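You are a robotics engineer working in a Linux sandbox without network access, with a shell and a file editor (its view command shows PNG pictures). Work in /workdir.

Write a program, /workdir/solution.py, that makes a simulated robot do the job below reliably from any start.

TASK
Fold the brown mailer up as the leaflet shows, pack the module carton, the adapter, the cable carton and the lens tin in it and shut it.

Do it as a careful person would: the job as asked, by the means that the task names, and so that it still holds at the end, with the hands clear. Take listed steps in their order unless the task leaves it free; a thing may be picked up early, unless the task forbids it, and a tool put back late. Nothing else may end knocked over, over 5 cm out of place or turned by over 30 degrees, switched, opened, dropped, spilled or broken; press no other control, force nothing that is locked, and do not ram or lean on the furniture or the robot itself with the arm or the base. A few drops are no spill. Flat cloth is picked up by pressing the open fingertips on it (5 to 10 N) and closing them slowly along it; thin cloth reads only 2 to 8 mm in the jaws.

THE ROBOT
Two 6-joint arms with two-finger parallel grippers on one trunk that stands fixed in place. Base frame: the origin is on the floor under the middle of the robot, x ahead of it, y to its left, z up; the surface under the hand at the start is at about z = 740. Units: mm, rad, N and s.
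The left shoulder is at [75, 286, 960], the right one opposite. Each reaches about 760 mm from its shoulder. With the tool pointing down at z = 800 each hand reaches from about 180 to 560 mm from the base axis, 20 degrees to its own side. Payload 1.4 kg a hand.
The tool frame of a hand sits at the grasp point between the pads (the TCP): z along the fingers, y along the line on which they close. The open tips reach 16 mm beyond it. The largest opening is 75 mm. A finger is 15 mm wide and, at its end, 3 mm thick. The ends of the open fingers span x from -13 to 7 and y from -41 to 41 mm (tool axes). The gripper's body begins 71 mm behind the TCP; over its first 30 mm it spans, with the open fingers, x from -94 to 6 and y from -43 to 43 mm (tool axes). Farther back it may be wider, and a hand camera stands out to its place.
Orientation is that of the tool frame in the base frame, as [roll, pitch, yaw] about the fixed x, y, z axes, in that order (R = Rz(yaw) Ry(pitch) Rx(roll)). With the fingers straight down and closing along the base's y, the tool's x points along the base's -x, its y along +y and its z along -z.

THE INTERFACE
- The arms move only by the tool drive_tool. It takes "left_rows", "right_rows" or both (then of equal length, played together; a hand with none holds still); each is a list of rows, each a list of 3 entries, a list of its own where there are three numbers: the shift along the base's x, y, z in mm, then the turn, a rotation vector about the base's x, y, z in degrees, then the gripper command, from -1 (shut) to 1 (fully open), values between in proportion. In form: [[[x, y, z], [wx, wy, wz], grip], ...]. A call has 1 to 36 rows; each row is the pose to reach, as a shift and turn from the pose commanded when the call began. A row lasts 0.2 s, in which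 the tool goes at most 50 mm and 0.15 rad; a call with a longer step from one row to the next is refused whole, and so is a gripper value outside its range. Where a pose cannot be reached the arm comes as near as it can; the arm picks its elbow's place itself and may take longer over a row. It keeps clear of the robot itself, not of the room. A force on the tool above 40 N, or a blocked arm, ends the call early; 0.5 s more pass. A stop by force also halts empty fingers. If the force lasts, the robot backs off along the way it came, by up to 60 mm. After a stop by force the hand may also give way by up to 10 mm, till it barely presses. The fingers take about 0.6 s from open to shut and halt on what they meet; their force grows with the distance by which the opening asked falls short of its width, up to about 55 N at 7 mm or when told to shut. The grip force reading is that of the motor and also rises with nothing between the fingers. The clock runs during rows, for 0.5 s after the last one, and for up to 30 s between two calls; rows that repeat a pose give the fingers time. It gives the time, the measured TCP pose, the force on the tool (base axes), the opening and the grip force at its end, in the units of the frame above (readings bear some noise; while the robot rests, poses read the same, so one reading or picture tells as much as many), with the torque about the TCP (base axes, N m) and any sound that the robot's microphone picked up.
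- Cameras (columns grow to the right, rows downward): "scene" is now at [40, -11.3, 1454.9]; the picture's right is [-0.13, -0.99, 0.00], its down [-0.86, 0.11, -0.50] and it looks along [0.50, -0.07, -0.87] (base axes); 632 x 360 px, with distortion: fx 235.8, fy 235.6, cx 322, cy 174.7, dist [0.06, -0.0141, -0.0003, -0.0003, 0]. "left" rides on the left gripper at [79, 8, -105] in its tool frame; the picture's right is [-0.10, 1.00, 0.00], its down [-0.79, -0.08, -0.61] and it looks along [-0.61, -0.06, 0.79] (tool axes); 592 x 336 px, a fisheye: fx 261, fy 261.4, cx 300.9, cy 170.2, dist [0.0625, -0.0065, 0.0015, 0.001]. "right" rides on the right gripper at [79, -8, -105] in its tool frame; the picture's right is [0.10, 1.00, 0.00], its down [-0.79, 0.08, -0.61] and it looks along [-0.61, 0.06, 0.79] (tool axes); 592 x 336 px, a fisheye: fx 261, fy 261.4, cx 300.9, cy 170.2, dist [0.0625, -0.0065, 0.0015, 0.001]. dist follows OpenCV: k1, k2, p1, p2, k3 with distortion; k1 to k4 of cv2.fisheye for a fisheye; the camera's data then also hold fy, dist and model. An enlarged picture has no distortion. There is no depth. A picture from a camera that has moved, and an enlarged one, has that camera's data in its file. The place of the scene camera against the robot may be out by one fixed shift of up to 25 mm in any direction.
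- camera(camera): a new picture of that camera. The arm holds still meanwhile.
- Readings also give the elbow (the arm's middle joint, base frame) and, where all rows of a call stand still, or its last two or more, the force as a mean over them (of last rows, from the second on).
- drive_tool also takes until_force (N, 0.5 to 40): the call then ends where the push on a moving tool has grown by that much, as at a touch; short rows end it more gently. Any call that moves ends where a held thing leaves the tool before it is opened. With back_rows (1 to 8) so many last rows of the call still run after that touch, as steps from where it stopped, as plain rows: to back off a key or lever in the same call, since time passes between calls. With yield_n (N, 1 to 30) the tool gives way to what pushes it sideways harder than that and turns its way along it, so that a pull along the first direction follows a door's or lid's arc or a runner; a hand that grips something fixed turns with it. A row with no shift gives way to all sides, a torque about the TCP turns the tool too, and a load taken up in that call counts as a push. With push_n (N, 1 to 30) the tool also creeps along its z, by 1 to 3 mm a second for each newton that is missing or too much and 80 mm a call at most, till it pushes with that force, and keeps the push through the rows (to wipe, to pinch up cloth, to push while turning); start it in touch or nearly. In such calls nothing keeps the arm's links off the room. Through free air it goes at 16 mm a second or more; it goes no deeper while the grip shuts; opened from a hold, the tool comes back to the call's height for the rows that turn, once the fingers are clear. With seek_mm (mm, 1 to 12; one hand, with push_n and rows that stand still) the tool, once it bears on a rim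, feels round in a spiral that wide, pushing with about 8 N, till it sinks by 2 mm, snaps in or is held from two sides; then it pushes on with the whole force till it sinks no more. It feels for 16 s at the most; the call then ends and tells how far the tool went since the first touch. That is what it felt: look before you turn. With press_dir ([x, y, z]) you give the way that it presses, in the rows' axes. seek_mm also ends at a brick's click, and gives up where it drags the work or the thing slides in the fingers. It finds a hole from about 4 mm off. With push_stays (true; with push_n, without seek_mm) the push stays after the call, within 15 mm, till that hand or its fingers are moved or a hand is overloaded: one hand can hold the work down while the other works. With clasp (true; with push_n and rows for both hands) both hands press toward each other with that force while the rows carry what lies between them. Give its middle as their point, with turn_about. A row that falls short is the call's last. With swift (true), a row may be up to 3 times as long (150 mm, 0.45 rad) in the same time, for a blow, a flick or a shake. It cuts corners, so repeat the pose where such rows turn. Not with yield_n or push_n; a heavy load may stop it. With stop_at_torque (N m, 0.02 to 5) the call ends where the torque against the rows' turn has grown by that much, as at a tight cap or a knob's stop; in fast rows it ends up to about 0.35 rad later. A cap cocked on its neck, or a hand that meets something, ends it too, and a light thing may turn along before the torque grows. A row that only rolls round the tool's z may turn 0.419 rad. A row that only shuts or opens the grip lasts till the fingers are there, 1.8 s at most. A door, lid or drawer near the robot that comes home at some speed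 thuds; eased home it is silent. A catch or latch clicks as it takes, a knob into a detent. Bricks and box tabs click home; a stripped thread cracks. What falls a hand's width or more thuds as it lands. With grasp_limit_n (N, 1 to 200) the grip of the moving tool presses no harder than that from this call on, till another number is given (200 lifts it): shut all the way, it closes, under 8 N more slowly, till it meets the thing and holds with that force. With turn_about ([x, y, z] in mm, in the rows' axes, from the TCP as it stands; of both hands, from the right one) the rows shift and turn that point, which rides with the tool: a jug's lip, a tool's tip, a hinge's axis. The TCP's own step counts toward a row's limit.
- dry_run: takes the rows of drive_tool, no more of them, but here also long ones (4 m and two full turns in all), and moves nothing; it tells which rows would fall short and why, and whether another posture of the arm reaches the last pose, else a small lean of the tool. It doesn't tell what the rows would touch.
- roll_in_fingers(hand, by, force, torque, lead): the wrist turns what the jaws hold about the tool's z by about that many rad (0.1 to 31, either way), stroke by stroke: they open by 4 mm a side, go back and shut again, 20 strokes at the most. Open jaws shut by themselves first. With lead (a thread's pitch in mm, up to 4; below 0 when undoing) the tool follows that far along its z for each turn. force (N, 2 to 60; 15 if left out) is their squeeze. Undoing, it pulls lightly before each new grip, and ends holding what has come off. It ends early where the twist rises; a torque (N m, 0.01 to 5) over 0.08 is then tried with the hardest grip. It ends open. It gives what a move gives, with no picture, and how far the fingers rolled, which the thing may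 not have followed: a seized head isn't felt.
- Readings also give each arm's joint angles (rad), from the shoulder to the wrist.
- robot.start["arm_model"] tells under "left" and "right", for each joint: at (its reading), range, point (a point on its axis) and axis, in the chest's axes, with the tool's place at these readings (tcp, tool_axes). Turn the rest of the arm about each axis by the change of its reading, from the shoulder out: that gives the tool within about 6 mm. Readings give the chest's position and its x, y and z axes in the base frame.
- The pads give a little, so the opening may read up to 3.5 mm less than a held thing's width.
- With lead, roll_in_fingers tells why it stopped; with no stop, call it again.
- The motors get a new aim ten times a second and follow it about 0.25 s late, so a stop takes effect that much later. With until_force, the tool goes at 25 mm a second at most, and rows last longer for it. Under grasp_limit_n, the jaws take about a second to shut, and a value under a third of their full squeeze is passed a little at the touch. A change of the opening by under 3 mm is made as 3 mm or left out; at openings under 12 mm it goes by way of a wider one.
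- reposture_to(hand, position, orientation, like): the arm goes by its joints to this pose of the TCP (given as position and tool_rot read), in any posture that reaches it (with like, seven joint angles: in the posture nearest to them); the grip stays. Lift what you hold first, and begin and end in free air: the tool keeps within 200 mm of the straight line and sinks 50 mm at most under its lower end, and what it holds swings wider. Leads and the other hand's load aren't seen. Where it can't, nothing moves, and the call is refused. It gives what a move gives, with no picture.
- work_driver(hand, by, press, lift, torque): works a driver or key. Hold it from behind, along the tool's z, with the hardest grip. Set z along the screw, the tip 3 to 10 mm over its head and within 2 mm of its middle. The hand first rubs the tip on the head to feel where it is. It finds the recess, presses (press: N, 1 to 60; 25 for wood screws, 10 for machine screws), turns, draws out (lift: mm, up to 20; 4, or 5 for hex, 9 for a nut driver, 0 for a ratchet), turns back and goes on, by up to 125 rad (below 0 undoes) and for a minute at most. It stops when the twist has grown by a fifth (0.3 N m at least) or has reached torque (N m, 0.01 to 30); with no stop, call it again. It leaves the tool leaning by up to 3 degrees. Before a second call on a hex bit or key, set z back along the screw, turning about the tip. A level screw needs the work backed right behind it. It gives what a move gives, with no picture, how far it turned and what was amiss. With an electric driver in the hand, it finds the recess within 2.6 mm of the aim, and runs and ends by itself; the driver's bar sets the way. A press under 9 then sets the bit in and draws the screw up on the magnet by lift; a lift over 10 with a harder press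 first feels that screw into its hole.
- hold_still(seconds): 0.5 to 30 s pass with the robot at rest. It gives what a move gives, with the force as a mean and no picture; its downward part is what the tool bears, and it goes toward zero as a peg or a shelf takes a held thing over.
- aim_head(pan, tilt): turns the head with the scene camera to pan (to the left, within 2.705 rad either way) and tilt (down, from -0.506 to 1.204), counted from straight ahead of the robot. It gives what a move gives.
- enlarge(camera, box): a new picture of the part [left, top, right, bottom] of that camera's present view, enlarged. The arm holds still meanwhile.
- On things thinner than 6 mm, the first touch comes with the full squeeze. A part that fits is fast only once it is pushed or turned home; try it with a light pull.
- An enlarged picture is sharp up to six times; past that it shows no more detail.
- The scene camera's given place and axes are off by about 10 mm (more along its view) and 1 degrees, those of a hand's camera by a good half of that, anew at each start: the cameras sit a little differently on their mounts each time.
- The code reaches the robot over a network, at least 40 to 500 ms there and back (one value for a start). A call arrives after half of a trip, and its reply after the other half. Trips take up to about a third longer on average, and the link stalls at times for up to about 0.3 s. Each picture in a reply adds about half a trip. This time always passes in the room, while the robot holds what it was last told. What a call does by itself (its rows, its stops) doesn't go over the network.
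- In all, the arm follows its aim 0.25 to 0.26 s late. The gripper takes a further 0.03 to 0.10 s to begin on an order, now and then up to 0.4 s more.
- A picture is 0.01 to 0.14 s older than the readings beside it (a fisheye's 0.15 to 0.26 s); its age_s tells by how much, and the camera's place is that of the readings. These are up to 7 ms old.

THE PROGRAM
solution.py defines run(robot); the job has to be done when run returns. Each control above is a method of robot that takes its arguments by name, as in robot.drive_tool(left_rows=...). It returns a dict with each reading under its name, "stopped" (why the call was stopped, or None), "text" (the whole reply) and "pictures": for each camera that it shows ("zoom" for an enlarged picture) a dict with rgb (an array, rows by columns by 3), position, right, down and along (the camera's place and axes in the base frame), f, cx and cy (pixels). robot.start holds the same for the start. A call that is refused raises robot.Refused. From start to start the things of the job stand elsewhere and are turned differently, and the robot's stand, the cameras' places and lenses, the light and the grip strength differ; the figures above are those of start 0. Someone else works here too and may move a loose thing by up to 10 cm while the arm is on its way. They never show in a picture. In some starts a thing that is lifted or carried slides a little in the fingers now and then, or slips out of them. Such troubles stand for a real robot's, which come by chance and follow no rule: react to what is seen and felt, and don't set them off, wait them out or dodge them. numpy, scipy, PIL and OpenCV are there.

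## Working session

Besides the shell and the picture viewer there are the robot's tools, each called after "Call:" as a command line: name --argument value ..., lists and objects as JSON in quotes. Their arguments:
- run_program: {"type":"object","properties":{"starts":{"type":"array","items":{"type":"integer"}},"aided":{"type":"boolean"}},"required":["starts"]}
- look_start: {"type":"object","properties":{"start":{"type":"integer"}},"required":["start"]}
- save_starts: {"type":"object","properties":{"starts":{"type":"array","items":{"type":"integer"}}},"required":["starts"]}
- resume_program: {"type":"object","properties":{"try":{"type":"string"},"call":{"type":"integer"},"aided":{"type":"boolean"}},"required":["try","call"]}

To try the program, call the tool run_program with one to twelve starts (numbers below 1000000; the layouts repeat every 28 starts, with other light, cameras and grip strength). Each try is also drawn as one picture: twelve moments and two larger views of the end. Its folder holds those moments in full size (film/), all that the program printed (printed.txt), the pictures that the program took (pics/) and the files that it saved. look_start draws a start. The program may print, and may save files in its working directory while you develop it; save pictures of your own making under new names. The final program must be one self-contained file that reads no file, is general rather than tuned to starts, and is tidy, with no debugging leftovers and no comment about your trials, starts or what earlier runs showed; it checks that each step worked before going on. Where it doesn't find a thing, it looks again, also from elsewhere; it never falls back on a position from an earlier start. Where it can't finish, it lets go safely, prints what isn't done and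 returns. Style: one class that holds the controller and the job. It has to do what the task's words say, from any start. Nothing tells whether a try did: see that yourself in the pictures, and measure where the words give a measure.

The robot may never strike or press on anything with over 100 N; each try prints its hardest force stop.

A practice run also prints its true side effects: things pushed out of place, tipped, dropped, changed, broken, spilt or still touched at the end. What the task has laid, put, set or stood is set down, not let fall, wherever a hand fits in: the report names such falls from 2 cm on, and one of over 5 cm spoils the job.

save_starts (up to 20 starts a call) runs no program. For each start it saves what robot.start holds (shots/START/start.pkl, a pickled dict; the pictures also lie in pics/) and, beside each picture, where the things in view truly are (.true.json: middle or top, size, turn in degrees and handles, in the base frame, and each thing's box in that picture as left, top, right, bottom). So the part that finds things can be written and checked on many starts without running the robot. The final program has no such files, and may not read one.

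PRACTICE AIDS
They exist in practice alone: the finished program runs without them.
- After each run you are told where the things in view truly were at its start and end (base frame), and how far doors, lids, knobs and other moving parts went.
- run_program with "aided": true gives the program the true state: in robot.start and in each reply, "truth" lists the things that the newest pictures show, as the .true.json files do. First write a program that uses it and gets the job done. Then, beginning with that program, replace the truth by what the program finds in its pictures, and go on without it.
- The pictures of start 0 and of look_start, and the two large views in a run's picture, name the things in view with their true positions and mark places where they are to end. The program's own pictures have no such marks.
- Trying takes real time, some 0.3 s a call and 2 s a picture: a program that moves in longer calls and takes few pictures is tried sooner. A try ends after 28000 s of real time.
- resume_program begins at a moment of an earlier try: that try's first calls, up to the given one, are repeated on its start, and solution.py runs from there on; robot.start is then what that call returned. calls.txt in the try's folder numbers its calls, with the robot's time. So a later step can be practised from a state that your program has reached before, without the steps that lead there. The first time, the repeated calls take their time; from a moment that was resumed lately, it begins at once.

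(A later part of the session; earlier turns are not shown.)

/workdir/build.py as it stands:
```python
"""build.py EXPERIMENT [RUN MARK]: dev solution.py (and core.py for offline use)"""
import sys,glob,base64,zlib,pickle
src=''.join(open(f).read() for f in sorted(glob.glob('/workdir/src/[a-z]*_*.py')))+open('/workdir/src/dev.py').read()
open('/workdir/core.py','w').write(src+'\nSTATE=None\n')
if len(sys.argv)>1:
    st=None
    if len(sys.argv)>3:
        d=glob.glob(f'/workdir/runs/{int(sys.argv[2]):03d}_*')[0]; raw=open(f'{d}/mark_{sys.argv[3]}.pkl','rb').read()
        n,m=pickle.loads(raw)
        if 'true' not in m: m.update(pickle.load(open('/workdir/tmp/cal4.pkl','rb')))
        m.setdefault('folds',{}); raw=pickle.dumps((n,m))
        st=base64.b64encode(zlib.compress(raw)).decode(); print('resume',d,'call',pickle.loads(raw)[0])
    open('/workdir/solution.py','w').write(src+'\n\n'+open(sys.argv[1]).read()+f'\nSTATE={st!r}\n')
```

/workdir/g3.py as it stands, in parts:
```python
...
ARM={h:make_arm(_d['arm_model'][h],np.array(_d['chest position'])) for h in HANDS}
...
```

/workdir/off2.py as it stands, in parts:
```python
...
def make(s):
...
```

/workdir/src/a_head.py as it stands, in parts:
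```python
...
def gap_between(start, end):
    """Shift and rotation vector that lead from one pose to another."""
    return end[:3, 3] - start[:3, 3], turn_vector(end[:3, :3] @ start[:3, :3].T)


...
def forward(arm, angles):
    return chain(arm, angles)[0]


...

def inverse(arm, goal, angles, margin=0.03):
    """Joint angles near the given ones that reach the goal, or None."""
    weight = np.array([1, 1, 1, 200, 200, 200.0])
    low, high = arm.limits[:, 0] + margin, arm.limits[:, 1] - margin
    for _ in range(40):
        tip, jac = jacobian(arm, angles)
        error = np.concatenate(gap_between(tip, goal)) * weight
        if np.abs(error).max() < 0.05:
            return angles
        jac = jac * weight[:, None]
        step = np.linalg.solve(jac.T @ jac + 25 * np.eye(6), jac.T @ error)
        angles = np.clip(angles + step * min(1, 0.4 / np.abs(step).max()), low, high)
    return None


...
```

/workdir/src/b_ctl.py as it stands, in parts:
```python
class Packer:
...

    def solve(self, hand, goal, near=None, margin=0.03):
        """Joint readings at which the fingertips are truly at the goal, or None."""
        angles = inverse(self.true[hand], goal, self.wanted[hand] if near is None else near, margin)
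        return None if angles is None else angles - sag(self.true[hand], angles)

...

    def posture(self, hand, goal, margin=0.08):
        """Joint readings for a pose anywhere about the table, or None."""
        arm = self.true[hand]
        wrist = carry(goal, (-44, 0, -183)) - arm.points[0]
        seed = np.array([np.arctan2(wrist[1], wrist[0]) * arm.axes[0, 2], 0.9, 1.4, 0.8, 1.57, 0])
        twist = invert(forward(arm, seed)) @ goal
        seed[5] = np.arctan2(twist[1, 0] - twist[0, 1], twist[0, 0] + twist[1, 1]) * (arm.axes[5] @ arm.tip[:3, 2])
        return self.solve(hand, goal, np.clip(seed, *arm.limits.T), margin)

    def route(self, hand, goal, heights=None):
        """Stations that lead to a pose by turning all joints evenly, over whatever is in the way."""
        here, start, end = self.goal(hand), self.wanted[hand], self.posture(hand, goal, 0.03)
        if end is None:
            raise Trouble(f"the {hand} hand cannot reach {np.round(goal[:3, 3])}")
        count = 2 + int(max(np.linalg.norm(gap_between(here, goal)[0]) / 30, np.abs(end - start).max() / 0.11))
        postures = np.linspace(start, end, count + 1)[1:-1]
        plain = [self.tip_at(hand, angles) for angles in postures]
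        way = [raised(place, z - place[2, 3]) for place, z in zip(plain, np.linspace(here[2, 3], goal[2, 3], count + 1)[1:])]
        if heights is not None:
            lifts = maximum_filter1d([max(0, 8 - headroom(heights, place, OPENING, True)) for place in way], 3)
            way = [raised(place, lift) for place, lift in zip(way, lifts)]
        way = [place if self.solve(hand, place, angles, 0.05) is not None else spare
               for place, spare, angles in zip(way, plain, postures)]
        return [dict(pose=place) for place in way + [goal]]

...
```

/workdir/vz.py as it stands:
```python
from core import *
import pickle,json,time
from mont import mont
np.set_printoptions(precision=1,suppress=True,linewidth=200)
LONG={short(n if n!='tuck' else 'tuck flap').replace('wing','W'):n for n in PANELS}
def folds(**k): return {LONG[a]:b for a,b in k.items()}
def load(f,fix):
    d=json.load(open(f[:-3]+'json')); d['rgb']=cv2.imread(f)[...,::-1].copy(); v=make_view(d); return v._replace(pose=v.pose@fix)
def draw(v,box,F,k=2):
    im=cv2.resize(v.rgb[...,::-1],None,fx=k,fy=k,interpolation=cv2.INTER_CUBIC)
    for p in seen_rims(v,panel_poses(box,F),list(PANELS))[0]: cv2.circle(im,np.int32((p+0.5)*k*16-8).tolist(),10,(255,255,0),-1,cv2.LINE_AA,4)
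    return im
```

```bash
cd /workdir && cat src/d_pack.py src/e_slide.py src/f_job.py
```

```text
    # ------------------------------------------------------------ the table and the things on it

    def survey(self):
        """Finds the things that are not yet packed, the table's edge and what else stands on it."""
        wanted, things = [name for name in THINGS if name not in self.packed], {}
        for ahead in (250, 130):
            self.park(ahead=ahead)
            self.look()
            views = [self.zoom([(x, side * y, TABLE) for x in (230, 790) for y in (-20, 560)]) for side in (-1, 1)]
            paints = [paint_map(view.rgb) for view in views]
            for name in (name for name in wanted if name not in things):
                found = [find_thing(*seen, THINGS[name], (200, -620), (600, 1240)) for seen in zip(views, paints)]
                for score, body in sorted(found, key=lambda match: -match[0]):
                    body = self.spot(name, body) if score > 0.3 and name not in things else None
                    if body is not None:
                        things[name] = body
            if len(things) == len(wanted):
                self.things.update(things)
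                return self.draw_map(views, paints)
        raise Trouble("not in sight: " + ", ".join(name for name in wanted if name not in things))

    def spot(self, name, body, hand=None, least=0.68):
        """The thing as a close view shows it near where it is thought to be, or None."""
        middle = body.place[:3, 3]
        view = self.look(hand) if hand else self.zoom([middle - 70, middle + 70])
        score, body = find_thing(view, paint_map(view.rgb), THINGS[name], middle[:2] - 45, (90, 90), middle[2])
        self.note('   spot', name, hand, score, body and body.place[:2, 3], body and heading(body.place))
        return body if score > least else None

    def draw_map(self, views, paints):
        kinds = [("mat",), ("red",), ("red", "white", "card")]
        right, left = (top_view(view._replace(rgb=np.float32(np.dstack(
            [np.isin(seen, [paint(name) for name in kind]) for kind in kinds]))),
            MAP_CORNER, MAP_SIZE, MAP_STEP, TABLE) for view, seen in zip(views, paints))
        middle = cells((0, 0))[1]
        mat, red, tall = np.moveaxis(np.uint8(np.hstack([right[:, :middle], left[:, middle:]]) > 0.4), -1, 0)
        starts = cv2.morphologyEx(mat, cv2.MORPH_OPEN, disc(8))[:, middle - 160:middle + 160].argmax(0)
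        self.edge = MAP_CORNER[0] + MAP_STEP * np.percentile(starts, 25)
        eye, poses = views[0].pose[:3, 3], panel_poses(self.box, self.folds)
        known = [np.vstack(body_corners(body)) for body in self.things.values()]
        known += [carry(poses[name], panel.corners) for name, panel in PANELS.items()]
        foreign = 1 - widened(np.max([shadow(eye, points) for points in known], axis=0), 8)
        foreign[:cells((self.edge + 10, 0))[0]] = 0
        low = np.maximum(red, cv2.morphologyEx(1 - mat, cv2.MORPH_OPEN, disc(5))) * foreign
        tall = cv2.morphologyEx(tall * foreign, cv2.MORPH_CLOSE, disc(5))
        self.clutter = np.maximum(14 * low, 80 * cv2.morphologyEx(tall, cv2.MORPH_OPEN, disc(14)))
        self.bare = 1 - low
        self.bare[:cells((self.edge + 10, 0))[0]] = 0

    def heights(self, but=None, box=None, folds=None):
        """How high the table is built up, cell by cell."""
        heights = patch() if self.clutter is None else self.clutter.copy()
        solids = [np.vstack(body_corners(body)) for name, body in self.things.items() if name != but]
        if self.box is not None:
            poses = panel_poses(self.box if box is None else box, self.folds if folds is None else folds)
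            solids += [carry(poses[name], panel.corners) for name, panel in PANELS.items()]
        for points in solids:
            top = np.uint8(np.clip(points[:, 2].max() - TABLE, 0, 255))
            heights = np.maximum(heights, top * patch(cv2.convexHull(np.float32(points[:, :2]))[:, 0]))
        return widened(heights, 5)

    # ------------------------------------------------------------ taking and setting down

    def strain(self, hand, heights, tip, width):
        """How awkward it is to come to a thing with the fingertips there; None if it cannot be done."""
        poses = [tip, backed(tip, 25), backed(tip, 70), raised(tip, 35)]
        room = min(headroom(heights, place, min(OPENING, width + 24)) for place in poses)
        if room < 0.5:
            return None
        postures = []
        for place in poses:
            postures.append(self.posture(hand, place))
            if postures[-1] is None or np.abs(postures[-1] - postures[0]).max() > 1:
                return None
        return abs(postures[0][5]) + 0.3 * abs(postures[0][4] - np.pi / 2)

    def grasps(self, hand, heights, body, bearings, leans):
        """The grasps that can be made, lean by lean and the easiest first."""
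        for degrees, skew, short in leans:
            turns = range(0, 360, 20) if body.round else [bearing + side for bearing in bearings for side in {skew, -skew}]
            grasps = [grasp_on(body, bearing, degrees, short / (1 + body.round)) for bearing in turns]
            strains = [self.strain(hand, heights, grasp.frame @ grasp.tip, grasp.width) for grasp in grasps]
            for _, _, index in sorted((grasp.width > 50, strain, index) for index, (grasp, strain)
                                      in enumerate(zip(grasps, strains)) if strain is not None):
                yield grasps[index]

    def packing_grasp(self, name, body, heights):
        """A grasp with which the thing can be set on its berth, or None."""
        thing = THINGS[name]
        bearings, leans = ((90, 270), (8, 18, 0, 26)) if thing.berth[1] > 0 else ((0, 180), (22, 26))
        return next(self.grasps(thing.hand, heights, body, bearings, [(degrees, 0, 0) for degrees in leans]), None)

    def take(self, name, choose):
        """Lifts a thing by the grasp that `choose` gives for it. False if it has to be sought anew."""
        hand = THINGS[name].hand
        for _ in range(3):
            before, grasp = self.things[name], choose(self.things[name])
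            if grasp is None:
                return False
            tip, wide = grasp.frame @ grasp.tip, grip_for(grasp.width + 24)
            way = self.route(hand, backed(tip, 70), self.heights())
            self.move(speed=40, **{hand: [dict(station, grip=wide, rows=1) for station in way] + [dict(rows=2)]})
            body = self.spot(name, before, hand)
            if body is None:
                return False
            change = invert(before.place) @ body.place
            angle = 0 if body.round else (heading(change) + 90) % 180 - 90
            self.things[name] = body._replace(place=before.place @ slide(*change[:2, 3], angle))
            if np.linalg.norm(change[:2, 3]) < 12 and abs(angle) < 10 and (body.size == before.size).all():
                break
        else:
            return False
        tip = self.things[name].place @ invert(before.place) @ tip
        self.move(speed=20, **{hand: [dict(pose=backed(tip, 32))]})
        self.settle(hand, 1.5)
        self.move(speed=8, **{hand: [dict(pose=tip), dict(rows=1)]})
        self.move(squeeze=25, **{hand: [dict(grip=-1, rows=1), dict(rows=6)]})
        if self.holds(hand, grasp):
            self.move(speed=10, **{hand: [dict(pose=raised(tip, 35))]})
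        if not self.holds(hand, grasp):
            self.release(hand, OPENING)
        return self.grip[hand] < -0.99

    def holds(self, hand, grasp):
        self.note('   holds', self.reading[hand + "_finger_gap"], grasp.width, self.reading[hand + "_gripper_force"])
        return -7 < self.reading[hand + "_finger_gap"] - grasp.width < 12

    def release(self, hand, gap):
        self.move(squeeze=200, **{hand: [dict(grip=grip_for(gap), rows=1), dict(rows=3)]})
        self.move(speed=14, **{hand: [dict(pose=backed(self.goal(hand), 75), push=(0, 0, 0))]})

    def set_down(self, hand, grasp, tip, play):
        self.settle(hand, 1.5)
        self.move(speed=10, **{hand: [dict(pose=blend(tip, self.goal(hand), 0.3))]})
        self.move(speed=5, **{hand: [dict(pose=tip), dict(push=(0, 0, -1), rows=2)]})
        held = self.holds(hand, grasp)
        self.release(hand, self.reading[hand + "_finger_gap"] + play)
        return held

    # ------------------------------------------------------------ making room

    def plan_move(self, name, body, banned, tray):
        """A grasp, and a frame to bring it to off the banned cells, from where the thing can be
        packed if any such place is free."""
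        hand = THINGS[name].hand
        heights, later = self.heights(name), self.heights(name, *tray)
        free = cv2.erode(self.bare * (1 - banned) * (np.maximum(heights, later) == 0), disc(18))
        base = self.true[hand].points[0, :2]
        places = np.array([(x, y) for x in range(280, 680, 15) for y in range(-550, 551, 15)])
        places = places[free[tuple(cells(places).T)] > 0]
        room = cv2.distanceTransform(free, cv2.DIST_L2, 3)[tuple(cells(places).T)] * MAP_STEP
        reach = np.linalg.norm(places - base, axis=1)
        cost = (0.3 * np.linalg.norm(places - body.place[:2, 3], axis=1) + np.maximum(np.abs(reach - 420), 50)
                - 4 * np.minimum(room, 40))
        places = places[np.argsort(cost)][np.sort(cost) < np.inf][:400]
        leans = [(10, 0, 0), (25, 0, 0), (35, 0, 0), (44, 0, 0), (44, 0, 10), (44, 20, 8), (48, 0, 14), (48, 20, 12),
                 (52, 0, 15), (52, 20, 13)]
        spare = None
        for grasp in islice(self.grasps(hand, heights, body, (90, 270, 0, 180), leans), 3):
            for place in places[np.linalg.norm(places - base, axis=1) < 620][:120:2]:
                outward = np.degrees(np.arctan2(*(place - base)[::-1]))
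                for bearing in outward + np.array([0, 45, -45, 80, -80]):
                    frame = pose(rot_z(bearing), (*place, TABLE))
                    moved = body._replace(place=frame @ invert(grasp.frame) @ body.place)
                    if (widened(patch(body_corners(moved)[0]), 6) * (banned | 1 - self.bare | (heights > 0))).any():
                        continue
                    if self.strain(hand, heights, frame @ grasp.tip, grasp.width) is None:
                        continue
                    if self.packing_grasp(name, moved, later) is not None:
                        return grasp, frame
                    spare = spare or (grasp, frame)
        return spare

    def move_thing(self, name, banned, tray):
        """Sets a thing down somewhere else on the table."""
        hand, plan = THINGS[name].hand, []

        def choose(body):
            plan[:] = self.plan_move(name, body, banned, tray) or [None]
            return plan[0]

        if self.take(name, choose):
            grasp, frame = plan
            self.note('move', name, 'to', frame[:2, 3], heading(frame))
            tip = frame @ grasp.tip
            self.move(speed=30, **{hand: self.route(hand, raised(tip, 35), self.heights(name))})
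            self.set_down(hand, grasp, tip, 20)
            self.things[name] = self.things[name]._replace(place=frame @ invert(grasp.frame) @ self.things[name].place)

    def clear(self, banned, goal):
        """Moves the things off the banned cells, to where they can be packed from."""
        tray = (goal, TRAY)
        for _ in range(4):
            astray = [name for name, body in self.things.items() if name not in self.packed
                      and (patch(body_corners(body)[0]) * banned).any()]
            if not astray:
                return
            for name in astray:
                self.move_thing(name, banned, tray)
                self.park(THINGS[name].hand)
            self.survey()
        raise Trouble("there is no room to fold the mailer")

    # ------------------------------------------------------------ packing

    def pack(self, name):
        thing, hand = THINGS[name], THINGS[name].hand
        for _ in range(6):
            plan = []

            def choose(body):
                plan[:] = [self.packing_grasp(name, body, self.heights(name))]
                return plan[0]

            if choose(self.things[name]) is None:
                near = widened(patch(flat(self.box, both_sides([(150, -90), (150, 90)]))), 60)
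                self.move_thing(name, near, (self.box, self.folds))
            elif self.take(name, choose) and self.bring_in(name, plan[0]):
                self.park(hand)
                self.packed.append(name)
                return
            self.survey()
        raise Trouble(f"the {name} could not be packed")

    def bring_in(self, name, grasp):
        """Carries a thing round the lid and over the wall and sets it on its berth."""
        thing, hand = THINGS[name], THINGS[name].hand
        frame = self.box @ berth_frame(thing, grasp.width)
        tip = frame @ grasp.tip
        over = pose(at=74 * frame[:3, 2] - 8 * (thing.berth[1] < 0) * self.box[:3, 1]) @ tip
        beside = pose(self.box[:3, :3] @ invert(self.box)[:3, :3] @ tip[:3, :3], carry(self.box, (SIDE[hand] * 235, -25, 42)))
        self.move(speed=30, **{hand: self.route(hand, beside, self.heights(name))})
        if self.holds(hand, grasp):
            rise = pose(tip[:3, :3], carry(self.box, (SIDE[hand] * 150, -25, 82)))
            self.move(speed=20, **{hand: [dict(pose=rise), dict(pose=over)]})
        if not self.holds(hand, grasp):
            self.move(squeeze=200, **{hand: [dict(grip=1)]})
            return False
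        self.things[name] = self.things[name]._replace(
            place=pose(self.box[:3, :3] @ rot_z(90), carry(self.box, (*thing.berth, CARD / 2))))
        return self.set_down(hand, grasp, tip, 11)

    # ------------------------------------------------------------ bringing the blank to where it can be folded

    def find_blank(self):
        self.park()
        self.box = self.search_blank()
        if self.box is None:
            raise Trouble("the flat mailer is not in sight")
        self.inspect({})

    def plan_slide(self, goal):
        """States of the blank that lead to the goal past all fixtures, and the cells that it sweeps."""
        start, end = blank_state(self.box), blank_state(goal)
        end[2] = start[2] + wrap(end[2] - start[2])
        paths = [[start, end]] + [[start, (x, y, start[2]), (x, y, end[2]), end]
                                  for x in self.edge + np.array([150, 185, 220]) for y in (0, -60, 60)]
        sweeps = [widened(patch(*[flat(place, OUTLINE) for leg in zip(path, path[1:]) for place in slide_steps(*leg)]), 10)
                  for path in paths]
        barred = self.clutter > 0
        barred[:8] = True
        feet = [patch(body_corners(body)[0]) for body in self.things.values()]
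        costs = [(swept * barred).sum() + len(path) + 3 * sum((swept * foot).any() for foot in feet)
                 for path, swept in zip(paths, sweeps)]
        return paths[np.argmin(costs)], sweeps[np.argmin(costs)]

    def drag(self, start, end):
        """Presses the tips of an open hand on the blank and takes it along."""
        places, options = slide_steps(start, end), []
        for hand, spin, v in product(HANDS, range(0, 360, 20), (40, 0, 80)):
            tips = [place @ pose(rot_z(spin) @ aim(-UP, (1, 0, 0)), (0, v, CARD / 2)) for place in places]
            postures = []
            for tip in (raised(tips[0], 45), tips[0], tips[len(tips) // 2], tips[-1], raised(tips[-1], 45)):
                postures.append(self.posture(hand, tip, 0.15))
                if postures[-1] is None:
                    break
            else:
                if np.abs(np.diff(postures, axis=0)).max() < 2.2:
                    twist, elbow = np.abs(postures).max(0)[5], np.min(postures, axis=0)[2]
                    options.append((0.3 * twist - min(elbow, 1.3) + abs(v - 40) / 100, hand, tips))
        if not options:
            if len(places) < 6:
                raise Trouble("the flat mailer is out of reach")
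            self.drag(start, np.add(start, end) / 2)
            return self.drag(np.add(start, end) / 2, end)
        _, hand, tips = min(options, key=lambda option: option[0])
        self.park(*(other for other in HANDS if other != hand))
        way = self.route(hand, raised(tips[0], 45), self.heights())
        self.move(speed=40, **{hand: [dict(station, grip=1) for station in way] + [dict(pose=raised(tips[0], 10))]})
        self.move(speed=5, **{hand: [dict(pose=tips[0]), dict(push=(0, 0, -6))]})
        shifts = np.diff([tip[:3, 3] for tip in tips], axis=0)
        self.move(speed=12, **{hand: [dict(pose=tip, push=2.5 * shift / max(np.linalg.norm(shift), 8) - 6 * UP)
                                      for tip, shift in zip(tips[1:], shifts)] + [dict(rows=2)]})
        self.box = level(self.actual(hand) @ invert(tips[0]) @ places[0])
        self.note('dragged', hand, np.array(end), blank_state(self.box)); self.tell('drag', [hand])
        self.move(speed=20, **{hand: [dict(pose=pose(tips[-1][:3, :3], self.actual(hand)[:3, 3]), push=(0, 0, -3), rows=2)]})
        self.let_go(hand, 45)

    def place_blank(self):
        """Clears the things away and slides the blank to the middle, its front wall toward the robot."""
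        self.survey()
        goal = pose(rot_z(-90), (np.clip(self.edge + 150, 400, 470), 0, TABLE + CARD / 2))
        elbow_room = patch(flat(goal, both_sides(HALF_ELBOW_ROOM)))
        for _ in range(4):
            miss = invert(goal) @ self.box
            if np.abs(miss[:2, 3] / (25, 12)).max() < 1 and abs(heading(miss)) < 4:
                return self.clear(elbow_room, goal)
            path, swept = self.plan_slide(goal)
            self.clear(np.maximum(swept, elbow_room), goal)
            for end in path[1:]:
                start = blank_state(self.box)
                self.drag(start, np.r_[end[:2], start[2] + wrap(end[2] - start[2])])
            self.find_blank()
            self.survey()
        raise Trouble("the flat mailer does not follow the hand")

    # ------------------------------------------------------------ the job

    def withdraw(self):
        """Takes the hands off whatever they touch."""
        for hand in sorted(HANDS, key=lambda h: -self.push[h][2]):
            if self.goal(hand)[2, 3] < TABLE + 215:
                gap = min(OPENING, self.reading[hand + "_finger_gap"] + 14)
                self.go(hand, 10, dict(pose=self.actual(hand), push=(0, 0, 0), rows=3))
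                self.move(squeeze=200, **{hand: [dict(grip=grip_for(gap), rows=3)]})
                self.go(hand, 12, dict(pose=backed(self.goal(hand), 60)))

    def attempt(self, what, step, loose, done):
        """Does a step of the folding until the head camera shows that it has worked."""
        for _ in range(4):
            if done():
                self.mark(what.replace(' ', '_'))
                return
            try:
                step()
            except Trouble as trouble:
                print(f"{what}: {trouble}")
                self.withdraw()
            self.park()
            self.inspect(loose)
        if not done():
            raise Trouble(f"{what} would not fold")

    def folded(self, degrees, *names):
        return all(self.folds[name] >= degrees for name in names)

    def fold_tray(self):
        walls = {"front wall": (0, 110), "back wall": (0, 110)}
        self.attempt("the front wall", self.raise_front_wall, walls, lambda: self.folded(76, "front wall"))
        self.attempt("the back wall", self.raise_back_wall, walls, lambda: self.folded(76, "back wall"))
        walls = {"front wall": (65, 100), "back wall": (65, 100)}
        for hand in HANDS[::-1]:
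            ears = [f"{hand} back ear", f"{hand} front ear"]
            self.attempt(f"the {hand} ears", lambda: self.fold_ears(hand), {**walls, **dict.fromkeys(ears, (-20, 110))},
                         lambda: self.folded(68, *ears))
        for hand in HANDS:
            outer, top, inner = (f"{hand} {name}" for name in ("outer wall", "wall top", "inner wall"))
            self.attempt(f"the {hand} side wall", lambda: self.roll_wall(hand),
                         {outer: (0, 100), top: (0, 100), inner: (0, 100), **walls},
                         lambda: self.folded(82, outer) and self.folds[top] + self.folds[inner] > 168)

    def close_mailer(self):
        for hand in HANDS:
            self.attempt(f"the {hand} wing", lambda: self.fold_wing(hand), {"lid": (-20, 30), f"{hand} wing": (0, 125)},
                         lambda: self.folded(86, f"{hand} wing"))
        self.attempt("the lid", self.shut_lid, {"lid": (-20, 95), "tuck": (0, 110)}, lambda: self.folded(85, "lid"))

    def do_job(self):
        self.get_ready()
        self.mark('cal')
        self.place_blank()
        self.mark('placed')
        self.calibrate(SURVEY)
        self.park()
        self.mark('ready')
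        self.fold_tray()
        self.pack_all()
        self.close_mailer()

    def pack_all(self):
        self.survey()
        for name in THINGS:
            if name not in self.packed:
                self.pack(name)
                self.mark(name.replace(' ', '_'))
```

```bash
cd /workdir && cat t.py; cat off2.py; cat x.py; nproc; ls runs | tail -5; ls runs/055*
```

```text
from off2 import *
import g3
for x0,y0,yaw in [(388,0,-90),(400,25,-86),(420,0,-90),(450,0,-90),(470,0,-90),(482,25,-86),(482,-25,-94),(482,-25,-86),(482,25,-94)]:
    p=make(21); p.box=pose(rot_z(yaw),(x0,y0,741.5)); p.clutter=p.clutter*0; p.park(); p.mark=p.wait=lambda *a:None; p.inspect=lambda l:None
    p.things={n:b._replace(place=p.box@slide(*THINGS[n].berth,90)) for n,b in p.things.items()}; keep=p.things; p.things={}
    p.pinch=lambda h,*s:p.go(h,8,*s); p.withdraw=lambda:1/0
    old=p.send; log=[]
    def send(steps,sq):
        old(steps,sq); cmd={h:(p.sent[h],p.grip[h],inverse(p.arms[h],p.sent[h],p.wanted[h],0)) for h in HANDS}
        f=[x.name+':'+str(x.lineno) for x in __import__('traceback').extract_stack() if 'core' in x.filename and x.name not in('go','move','attempt','<lambda>','fold_tray','close_mailer')][-1]
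        if any(v[2] is None for v in cmd.values()): log.append(f'{f} NOIK'); return
        gap=g3.hands_gap(cmd); bg=min(g3.body_gap(h,*v) for h,v in cmd.items()); el=min(p.wanted[h][2] for h in HANDS)
        if gap<28 or bg<15 or el<0.55: log.append(f'{f} gap {gap:.0f} body {bg:.0f} elbow {el:.2f}')
    p.send=send
    try: p.fold_tray(); p.things=keep; p.close_mailer(); r='ok'
    except Exception as e: r=repr(e)
    print(x0,y0,yaw,r,round(p.rows*0.2),log)
"""offline: planning of staging / sliding / packing on stored views"""
from vz import *
import core,sys,g3
def make(s):
    n,d=pickle.load(open(f'runs/055_start{s}/mark_cal.pkl','rb'))
    p=Packer.__new__(Packer); p.__dict__.update(d); p.arms={h:Arm(*a) for h,a in p.arms.items()}; p.true={h:Arm(*a) for h,a in p.true.items()}; revive(p)
    class R: n=0; truth=[]; known={}; fresh={}
    p.robot=R(); out=pickle.load(open(f'runs/055_start{s}/views.pkl','rb')); views=[View(*out[2][1]),View(*out[1][1])]; paints=[paint_map(v.rgb) for v in views]
    for name,t in THINGS.items(): p.things[name]=max((find_thing(v,P,t,(200,-620),(600,1240)) for v,P in zip(views,paints)),key=lambda f:f[0])[1]
    p.draw_map(views,paints); p.rows=0; p.trace=[]
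    def send(steps,squeeze):
        p.rows+=len(steps)+3
        for h in steps[0]:
            p.sent[h],p.grip[h]=steps[-1][h]; q=np.zeros(7); q[JOINTS]=p.wanted[h]; p.reading[h+'_joint angles']=q
            p.trace+=[st[h][0][:3,3] for st in steps]
    p.send=send; p.survey=p.park; p.find_blank=lambda:None; p.spot=lambda n,b,h=None:b; p.holds=lambda *a:True; p.tell=lambda *a,**k:None; p.settle=lambda *a:None
    return p
def picture(p,first,goal):
    im=np.dstack([p.bare*120,p.bare*160,p.bare*120]).astype(np.uint8); im[p.clutter>0]=(0,0,200); im[p.clutter>20]=(0,0,100)
    def poly(P,c): cv2.polylines(im,[cells(P)[:,::-1].copy()],True,c,1)
    poly(flat(first[0],OUTLINE),(0,120,200)); poly(flat(p.box,OUTLINE),(0,220,255)); poly(flat(p.box,both_sides(HALF_ELBOW_ROOM)),(200,200,200))
    for b in first[1].values(): poly(body_corners(b)[0],(255,0,0))
    for b in goal.values(): poly(body_corners(b)[0],(255,255,255))
    return im[::-1,::-1]
if __name__=='__main__':
    ims=[]
    for s in map(int,sys.argv[1:]):
        p=make(s); first=(p.box,dict(p.things)); t0=time.time(); print('start',s,'edge',p.edge); staged={}
        try:
            p.place_blank(); staged=dict(p.things); print('  cpu',round(time.time()-t0),'sim',p.rows*0.2); p.folds=dict(TRAY)
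            for name in THINGS: p.trace=[]; p.pack(name); print('  packed',name,'top',round(max(t[2] for t in p.trace[:-25])-740))
        except Trouble as e: print('TROUBLE',e)
        print('  cpu',round(time.time()-t0),'sim',p.rows*0.2); ims.append(picture(p,first,staged or p.things))
    mont(ims,3,'tmp/a.png',0.9,sys.argv[1:])
def experiment(p):
    import pickle
    out=[]
    def keep(kind,v): out.append((kind,tuple(v),[x for x in p.robot.truth if not x['name'].startswith('brown mailer ')]))
    p.get_ready(); m=[x for x in p.robot.truth if x['name']=='brown mailer']; print('truth',m and (m[0]['centre'],m[0]['yaw']))
    p.park(); keep('scene',p.look()); p.mark('cal')
    for s in (1,-1):
        keep('half',p.zoom([(x,s*y,TABLE) for x in (230,790) for y in (-20,560)]))
    things={x['name']:x for o in out for x in o[2]}
    for name,h in [('module carton','left'),('adapter','left'),('cable carton','right'),('lens tin','right')]:
        t=things[name]; best=None
        for beta in (0,15,30,45,60):
            for k in range(4):
                R=rot_z(t['yaw']+90*k)@rot_y(-beta)@aim((0,0,-1),(-1,0,0)); G=pose(R,(*t['centre'][:2],TABLE+4))
                up=pose(at=(0,0,30))@G@pose(at=(0,0,-45))
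                if best is None and p.posture(h,G) is not None and p.posture(h,up) is not None and abs(p.posture(h,up)[5])<1.6: best=(up,beta,k)
        if best is None: print('no grasp',name); continue
        high=pose(at=(0,0,40))@best[0]
        p.move(speed=40,**{h:p.route(h,high)+[dict(pose=best[0],grip=1),dict(rows=2)]}); keep(name,p.look(h))
        now=[x for x in p.robot.truth if x['name']==name]
        print(name,best[1:],t['centre'],now and now[0]['centre'])
        p.move(**{h:[dict(pose=high)]})
        if name in('adapter','lens tin'): p.move(speed=40,**{h:p.route(h,pose(aim((0,0,-1),(-1,0,0)),(250,-SIDE[h]*400,TABLE+220)))})
    pickle.dump(out,open('views.pkl','wb'))
2
055_start15
055_start21
055_start24
055_start5
055_start7
runs/055_start1:
calls.txt
film
film.png
log.pkl
mark_cal.pkl
pics
printed.txt
solution.py
views.pkl

runs/055_start12:
calls.txt
film
film.png
log.pkl
mark_cal.pkl
pics
printed.txt
solution.py
views.pkl

runs/055_start13:
calls.txt
film
film.png
log.pkl
mark_cal.pkl
pics
printed.txt
solution.py
views.pkl

runs/055_start15:
calls.txt
film
film.png
log.pkl
mark_cal.pkl
pics
printed.txt
solution.py
views.pkl

runs/055_start21:
calls.txt
film
film.png
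log.pkl
mark_cal.pkl
pics
printed.txt
solution.py
views.pkl

runs/055_start24:
calls.txt
film
film.png
log.pkl
mark_cal.pkl
pics
printed.txt
solution.py
views.pkl

runs/055_start5:
calls.txt
film
film.png
log.pkl
mark_cal.pkl
pics
printed.txt
solution.py
views.pkl

runs/055_start7:
calls.txt
film
film.png
log.pkl
mark_cal.pkl
pics
printed.txt
solution.py
```

```bash
cd /workdir && cat g3.py | head -60; ls shots | head -40 | tr '\n' ' '; python3 - <<'E'
import json,glob,pickle
for s in range(28):
    f=glob.glob(f'/workdir/shots/{s}/**/*scene*.true.json',recursive=True)
    if not f: print(s,'none'); continue
    t=json.load(open(f[0])); t=t if isinstance(t,list) else t.get('things',t)
    o=[]
    for x in t:
        n=x['name']
        if n.startswith('brown mailer '): continue
        c=x.get('centre') or x.get('middle') or x.get('top')
        o.append(f"{n[:7]}({c[0]:.0f},{c[1]:.0f},{x.get('yaw',0):.0f})")
    print(s,' '.join(o))
E
```

```text
"""offline geometry: hands, arms, card; clearances and pictures"""
from core import *
from scipy.spatial import ConvexHull, cKDTree
import pickle
np.set_printoptions(precision=2,suppress=True,linewidth=200)
_d=pickle.load(open('/workdir/shots/4/start.pkl','rb'))
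ARM={h:make_arm(_d['arm_model'][h],np.array(_d['chest position'])) for h in HANDS}
SEC=[(16,-6,6,3),(4,-16,6,4.5),(-5,-24,6,6),(-16,-34,6,9),(-25,-44,6,12),(-36,-56,6,16),(-46,-75,6,20),(-52,-94,6,21),(-66,-94,6,22)]
def boxv(x,y,z): return np.array([(a,b,c) for a in x for b in y for c in z],float)
def cyl(a,b,r,n=12):
    a,b=np.array(a,float),np.array(b,float); z=unit(b-a); x=unit(np.cross(z,[0.3,0.5,0.81])); y=np.cross(z,x); t=np.arange(n)*2*np.pi/n
    ring=r*(np.outer(np.cos(t),x)+np.outer(np.sin(t),y)); return np.r_[a+ring,b+ring]
def surf(V,step):
    out=[V]
    for s in ConvexHull(V).simplices:
        T=V[s]; e=[np.linalg.norm(T[(i+1)%3]-T[(i+2)%3]) for i in range(3)]; k=int(np.argmin(e)); a,b,c=T[k],T[(k+1)%3],T[(k+2)%3]
        for t in np.linspace(0,1,int(max(e)/step)+2)[1:]:
            p,q=a+(b-a)*t,a+(c-a)*t; out.append(np.linspace(p,q,int(np.linalg.norm(p-q)/step)+2))
    P=np.vstack(out); return P[np.unique(np.round(P/(0.6*step)),axis=0,return_index=True)[1]] if step>2 else P[np.unique(np.round(P/0.9),axis=0,return_index=True)[1]]
FING=[np.r_[boxv(a[1:3],(0,a[3]),(a[0]-16,)),boxv(b[1:3],(0,b[3]),(b[0]-16,))] for a,b in zip(SEC,SEC[1:])]
FP=np.vstack([surf(V,1.5 if i<1 else 2.5 if i<4 else 4) for i,V in enumerate(FING)])
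def body(h):
    s=-SIDE[h]
    return [boxv((-94,6),(-43,43),(-82,-111)),cyl((-44,0,-111),(-44,0,-175),30),boxv((75,97),(8*s-12,8*s+12),(-122,-146)),cyl((0,0,-135),(80,8*s,-138),6,6)]
BP={h:np.vstack([surf(V,5) for V in body(h)]) for h in HANDS}
def half(grip): return (grip+1)/2*38
def hand_pieces(h,G,grip):
    P=[(V+(0,half(grip),0))*(1,s,1) for V in FING for s in(1,-1)]+body(h)
    return [carry(G,V) for V in P]
def hand_points(h,G,grip):
    return carry(G,np.r_[FP+(0,half(grip),0),(FP+(0,half(grip),0))*(1,-1,1),BP[h]])
def arm_caps(h,q,arm=None):
    tip,P,A=chain(arm or ARM[h],q)
    c=carry(tip,(-44,0,-183))
    return [(P[1],P[2],38),(P[2],P[3],30),(P[3]-A[3]*15,P[3]+A[3]*15,32),(P[3],P[4],28),(P[4]+A[4]*-5,c+(c-P[4])*0.3,30)]
def arm_points(h,q,arm=None):
    out=[]
    for a,b,r in arm_caps(h,q,arm):
        n=int(np.linalg.norm(b-a)/10)+2; ring=cyl(a,b,r,16)[:16]-a
        out+=[(np.linspace(a,b,n)[:,None]+ring).reshape(-1,3)]
    return np.vstack(out)
# ---- card
def mir(P,s): return np.array(P,float)*(s,1)
def sym(P): P=np.array(P,float); return np.r_[P,P[::-1]*(-1,1)]
PAN={'floor':(None,None,None,sym([(96.7,-55),(96.7,55)])),
 'F':('floor',(0,-56.5),(-1,0),sym([(95,-57),(95,-113.8)])),
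 'B':('floor',(0,56.5),(1,0),sym([(95,57),(95,114)])),
 'L':('B',(0,114.7),(1,0),sym([(87.3,115),(87.3,224)])),
 'K':('L',(0,224.2),(1,0),sym([(82.3,225),(82.3,254),(76,270),(61,276.2)]))}
for n,s in(('l',-1),('r',1)):
    ear=[(95.5,59.3),(142.8,59.3),(146.3,63),(146.3,96.4),(121.6,110.4),(95.5,112.3)]
    PAN[n+'fe']=('F',(95*s,0),(0,-s),mir(ear,s)*(1,-1)); PAN[n+'be']=('B',(95*s,0),(0,-s),mir(ear,s))
    PAN[n+'O']=('floor',(98.2*s,0),(0,-s),mir([(98.5,-58),(156.2,-58),(156.2,58),(98.5,58)],s))
    PAN[n+'T']=(n+'O',(156.2*s,0),(0,-s),mir([(156.2,-53.7),(163.1,-53.7),(163.1,53.7),(156.2,53.7)],s))
    PAN[n+'I']=(n+'T',(163.1*s,0),(0,-s),mir([(163.1,-53.6),(218,-50.8),(218,50.8),(163.1,53.6)],s))
    PAN[n+'W']=('L',(87.3*s,0),(0,-s),mir([(87.5,117.3),(102.8,122.2),(120.2,138.6),(135.6,163.4),(135.6,200.6),(87.5,217.8)],s))
def panel_poses(A):
    out={}
    for n,(par,pt,ax,poly) in PAN.items():
        if par is None:
0 1 10 11 12 13 14 15 16 17 18 19 2 20 21 22 23 24 25 26 27 3 4 5 6 7 8 9 0 brown m(531,-45,105) module (432,346,-134) adapter(611,278,-99) cable c(369,-280,-149) lens ti(402,-369,123)
1 brown m(480,-51,58) module (521,236,-141) adapter(720,74,66) cable c(653,-279,140) lens ti(410,-397,-25)
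2 brown m(387,106,-92) module (273,311,36) adapter(570,326,91) cable c(593,-310,123) lens ti(362,-304,119)
3 brown m(529,52,124) module (658,346,-87) adapter(515,348,177) cable c(536,-235,-141) lens ti(376,-201,117)
4 brown m(469,-13,-95) module (560,412,-91) adapter(460,298,-128) cable c(516,-383,75) lens ti(606,-279,-121)
5 brown m(468,42,162) module (527,389,-85) adapter(626,237,63) cable c(334,-318,-13) lens ti(512,-352,46) power l(405,507,0) power l(405,602,0) power p(519,532,-90) power p(519,483,-90) power p(519,578,-90)
6 brown m(472,-78,-90) module (427,249,-25) adapter(521,197,169) cable c(583,-457,169) lens ti(603,-331,-129)
7 brown m(457,-149,-82) module (434,144,95) adapter(546,165,-14) cable c(726,-362,-165) lens ti(604,-345,-71) power l(455,452,0) power l(455,357,0) power p(569,428,-90) power p(569,382,-90) power p(569,477,-90) power p(569,333,-90) power p(569,525,-90)
8 brown m(427,-63,-66) module (479,312,-51) adapter(631,172,-152) cable c(369,-303,-142) lens ti(554,-407,12)
9 brown m(463,132,-103) module (468,423,-69) adapter(640,329,-134) cable c(614,-194,-68) lens ti(389,-272,19)
10 brown m(388,-138,-92) module (289,73,165) adapter(425,251,145) cable c(478,-383,-80) lens ti(605,-340,-90)
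11 brown m(473,-18,-66) module (517,203,148) adapter(624,375,-36) cable c(542,-405,-18) lens ti(715,-155,-31) power l(455,457,0) power l(455,552,0)
12 brown m(468,-203,-28) module (370,248,118) adapter(593,324,85) cable c(667,-380,-92) lens ti(345,-362,-92)
13 brown m(503,30,37) module (586,377,-170) adapter(720,334,64) cable c(665,-188,9) lens ti(520,-236,-85) power l(455,558,0) power l(455,653,0)
14 brown m(437,32,-74) module (524,287,164) adapter(354,341,119) cable c(626,-132,-116) lens ti(447,-262,-24)
15 brown m(453,117,-70) module (354,468,-14) adapter(657,350,175) cable c(403,-214,49) lens ti(518,-149,109)
16 brown m(460,-132,-102) module (512,175,-67) adapter(437,285,98) cable c(425,-464,-133) lens ti(522,-396,156) power l(405,502,0) power l(405,407,0) power p(519,478,-90) power p(519,432,-90) power p(519,527,-90) power p(519,383,-90)
17 brown m(451,-11,-107) module (643,140,-127) adapter(482,271,36) cable c(568,-377,-177) lens ti(453,-361,60)
18 brown m(481,3,-91) module (364,194,-56) adapter(375,317,77) cable c(551,-321,179) lens ti(412,-327,-11)
19 brown m(462,-112,-107) module (519,193,135) adapter(374,109,-107) cable c(600,-405,180) lens ti(423,-390,-129)
20 brown m(370,-34,-82) module (398,260,-173) adapter(593,224,175) cable c(380,-377,88) lens ti(603,-204,48)
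21 brown m(389,-119,-108) module (498,149,-65) adapter(727,163,147) cable c(517,-385,-88) lens ti(450,-445,-79) power l(405,452,0) power l(405,357,0) power p(519,428,-90) power p(519,477,-90) power p(519,382,-90) power p(519,525,-90)
22 brown m(412,-28,-84) module (461,290,171) adapter(561,253,-27) cable c(342,-373,-92) lens ti(613,-226,114) power l(405,407,0)
23 brown m(446,-72,-66) module (473,197,-71) adapter(607,213,46) cable c(671,-278,-119) lens ti(413,-322,152) power l(405,452,0) power l(405,357,0) power p(519,428,-90) power p(519,477,-90) power p(519,382,-90) power p(519,525,-90) power p(519,333,-90)
24 brown m(391,20,-35) module (301,265,90) adapter(377,453,-159) cable c(497,-197,-33) lens ti(316,-177,172)
25 brown m(441,19,-76) module (426,339,44) adapter(510,243,-102) cable c(413,-360,-101) lens ti(503,-301,-3)
26 brown m(449,66,-94) module (530,408,-109) adapter(663,355,122) cable c(625,-183,-25) lens ti(552,-140,-57)
27 brown m(410,-9,-69) module (495,318,120) adapter(598,270,-57) cable c(584,-377,13) lens ti(455,-285,-86)
```

View /workdir/runs/055_start1/film.png

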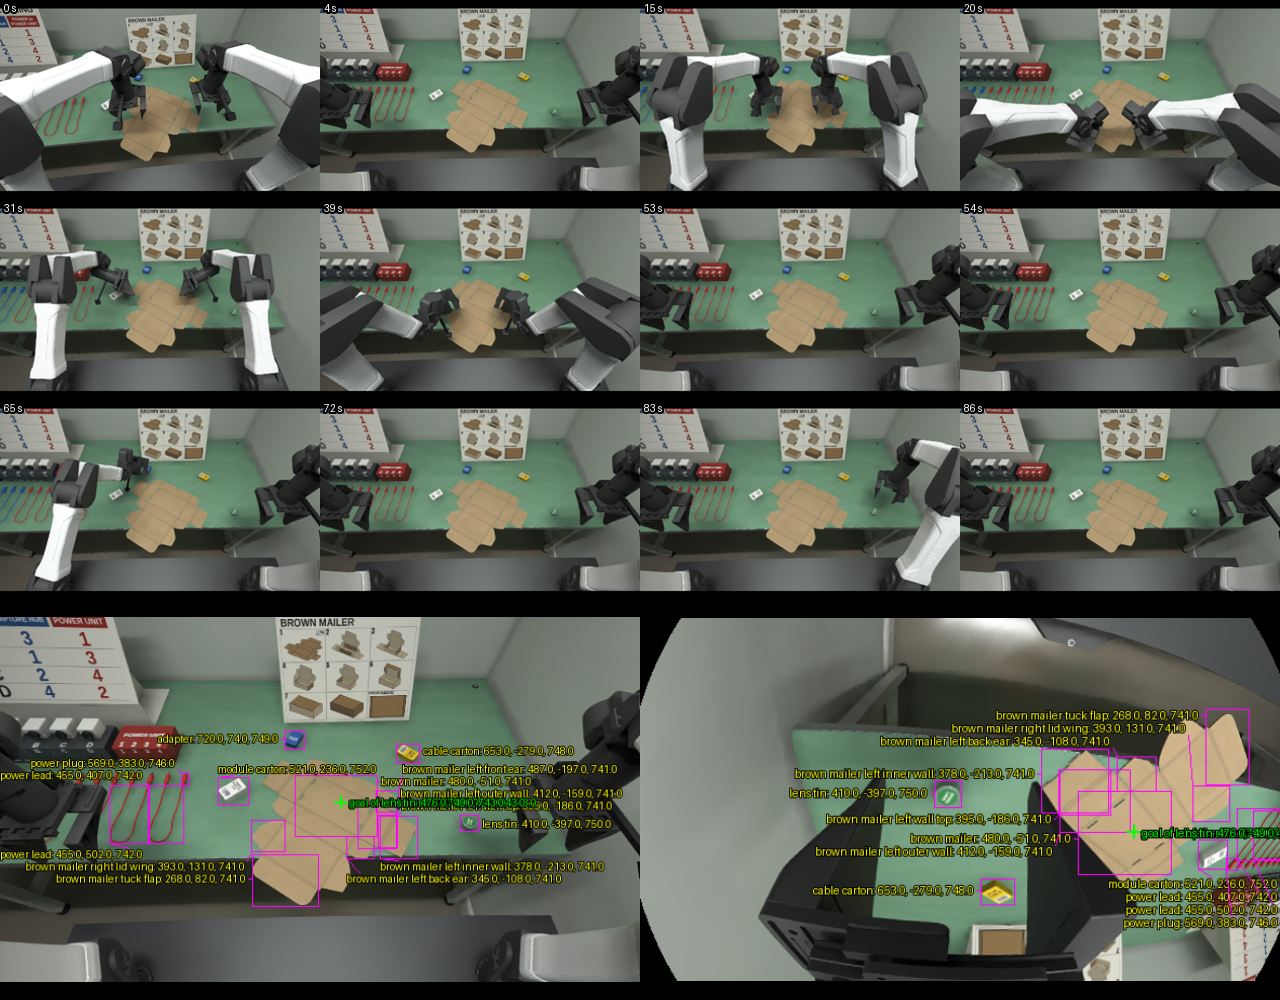

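```bash
cd /workdir && sed -i 's/^for x0,y0,yaw in .*/for x0,y0,yaw in [(380,0,-90),(427,0,-90),(435,20,-86),(435,-20,-94),(435,-20,-86),(435,20,-94),(445,0,-90)]:/' t.py && python3 build.py && time python3 t.py; python3 - <<'E'
from off2 import *
for s in (1,21,12,13,24,5,15): print(s, make(s).edge)
E
```

```text
380 0 -90 ok 469 []
427 0 -90 ok 475 []
the back wall: the right hand cannot reach [ 669. -149.  835.]
435 20 -86 ZeroDivisionError('division by zero') 68 []
the left side wall: the left hand cannot reach [547. 153. 786.]
435 -20 -94 ZeroDivisionError('division by zero') 192 []
the back wall: the right hand cannot reach [ 669. -189.  835.]
435 -20 -86 ZeroDivisionError('division by zero') 69 []
the left ears: the left hand cannot reach [539. 188. 766.]
435 20 -94 ZeroDivisionError('division by zero') 140 []
the back wall: the right hand cannot reach [ 667. -185.  835.]
445 0 -90 ZeroDivisionError('division by zero') 70 []
1 330.0
21 270.0
12 265.0
13 317.5
24 227.5
5 262.5
15 280.0
real	0m43.301s
user	0m41.749s
sys	0m0.819s
```

```bash
cd /workdir && python3 - <<'E'
import re
def sub(f,a,b,n=1):
    s=open(f).read(); assert s.count(a)>=1,(f,a); open(f,'w').write(s.replace(a,b) if n==0 else s.replace(a,b,n))
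open('ed.py','w').write('''def sub(f,a,b):
    f='/workdir/src/'+f+'.py'; s=open(f).read(); assert s.count(a)==1,(f,s.count(a),a); open(f,'w').write(s.replace(a,b))
''')
from ed import sub
sub('a_head','''def inverse(arm, goal, angles, margin=0.03):
    """Joint angles near the given ones that reach the goal, or None."""
    weight = np.array([1, 1, 1, 200, 200, 200.0])
    low, high = arm.limits[:, 0] + margin, arm.limits[:, 1] - margin
''','''def joint_room(arm, margin):
    """The joints' ranges less a margin; the elbow stays a little bent."""
    low, high = arm.limits[:, 0] + margin, arm.limits[:, 1] - margin
    low[2] = 0.3 + margin
    return low, high


def inverse(arm, goal, angles, margin=0.03):
    """Joint angles near the given ones that reach the goal, or None."""
    weight = np.array([1, 1, 1, 200, 200, 200.0])
    low, high = joint_room(arm, margin)
''')
sub('a_head','''    return None


# ---------------------------------------------------------------- pictures''','''    return None


def nearly(arm, goal, angles, margin=0.03):
    """Joint angles that bring the fingertips to the goal with the hand up to 12 degrees off, or None."""
    room = joint_room(arm, margin)
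    fit = least_squares(lambda x: np.concatenate(gap_between(forward(arm, x), goal)) * (1, 1, 1, 20, 20, 20),
                        np.clip(angles, *room), bounds=room, max_nfev=30)
    return fit.x if np.linalg.norm(fit.fun[:3]) < 1 and np.linalg.norm(fit.fun[3:]) < 4.2 else None


# ---------------------------------------------------------------- pictures''')
sub('b_ctl','''    def solve(self, hand, goal, near=None, margin=0.03):
        """Joint readings at which the fingertips are truly at the goal, or None."""
        angles = inverse(self.true[hand], goal, self.wanted[hand] if near is None else near, margin)
        return''','''    def solve(self, hand, goal, near, margin=0.03, exact=False):
        """Joint readings at which the fingertips are truly at the goal, or None."""
        angles = inverse(self.true[hand], goal, near, margin)
        if angles is None and not exact:
            angles = nearly(self.true[hand], goal, near, margin)
        return''')
sub('b_ctl','''    def posture(self, hand, goal, margin=0.08):''','''    def posture(self, hand, goal, margin=0.08, exact=True):''')
sub('b_ctl','''np.clip(seed, *arm.limits.T), margin)''','''np.clip(seed, *arm.limits.T), margin, exact)''')
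sub('b_ctl','''self.posture(hand, goal, 0.03)''','''self.posture(hand, goal, 0.03, False)''')
sub('b_ctl','''self.solve(hand, place, angles, 0.05) is not None''','''self.solve(hand, place, angles, 0.05, True) is not None''')
E
python3 -c "
from g3 import *
print(ARM['left'].limits)"
sed -i 's/^for x0,y0,yaw in .*/for x0,y0,yaw in [(350,0,-90),(365,20,-86),(365,-20,-94),(435,20,-86),(435,-20,-94),(435,-20,-86),(435,20,-94),(445,0,-90)]:/; s/el<0.55/el<0.35/' t.py && python3 build.py && time python3 t.py
```

```text
[[-2.58  3.02]
 [-1.54  2.06]
 [ 0.03  3.05]
 [-1.54  1.54]
 [ 0.03  3.11]
 [-2.06  2.06]]
350 0 -90 ok 468 ['fold_wing:1395 gap 200 body 8 elbow 2.22']
365 20 -86 ok 473 []
365 -20 -94 ok 468 []
435 20 -86 ok 477 ['come:1075 gap 398 body 49 elbow 0.32', 'raise_back_wall:1217 gap 291 body 41 elbow 0.32', 'come:1075 gap 203 body 43 elbow 0.33', 'square_walls:1274 gap 155 body 45 elbow 0.32', 'square_walls:1277 gap 157 body 45 elbow 0.32', 'square_walls:1278 gap 256 body 52 elbow 0.32', 'come:1075 gap 166 body 52 elbow 0.32', 'come:1075 gap 144 body 68 elbow 0.32']
435 -20 -94 ok 474 ['square_walls:1278 gap 259 body 51 elbow 0.32']
435 -20 -86 ok 475 ['come:1075 gap 403 body 48 elbow 0.32', 'raise_back_wall:1217 gap 297 body 44 elbow 0.32', 'come:1075 gap 205 body 44 elbow 0.32', 'square_walls:1274 gap 156 body 47 elbow 0.32', 'square_walls:1278 gap 260 body 52 elbow 0.32', 'come:1075 gap 168 body 54 elbow 0.32']
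435 20 -94 ok 470 ['square_walls:1278 gap 264 body 52 elbow 0.32', 'come:1075 gap 174 body 54 elbow 0.32', 'come:1075 gap 135 body 68 elbow 0.32', 'swing_lid:1435 gap 130 body 62 elbow 0.32']
445 0 -90 ok 478 ['come:1075 gap 398 body 49 elbow 0.32', 'raise_back_wall:1217 gap 293 body 44 elbow 0.32']
real	1m34.309s
user	1m32.128s
sys	0m0.736s
```

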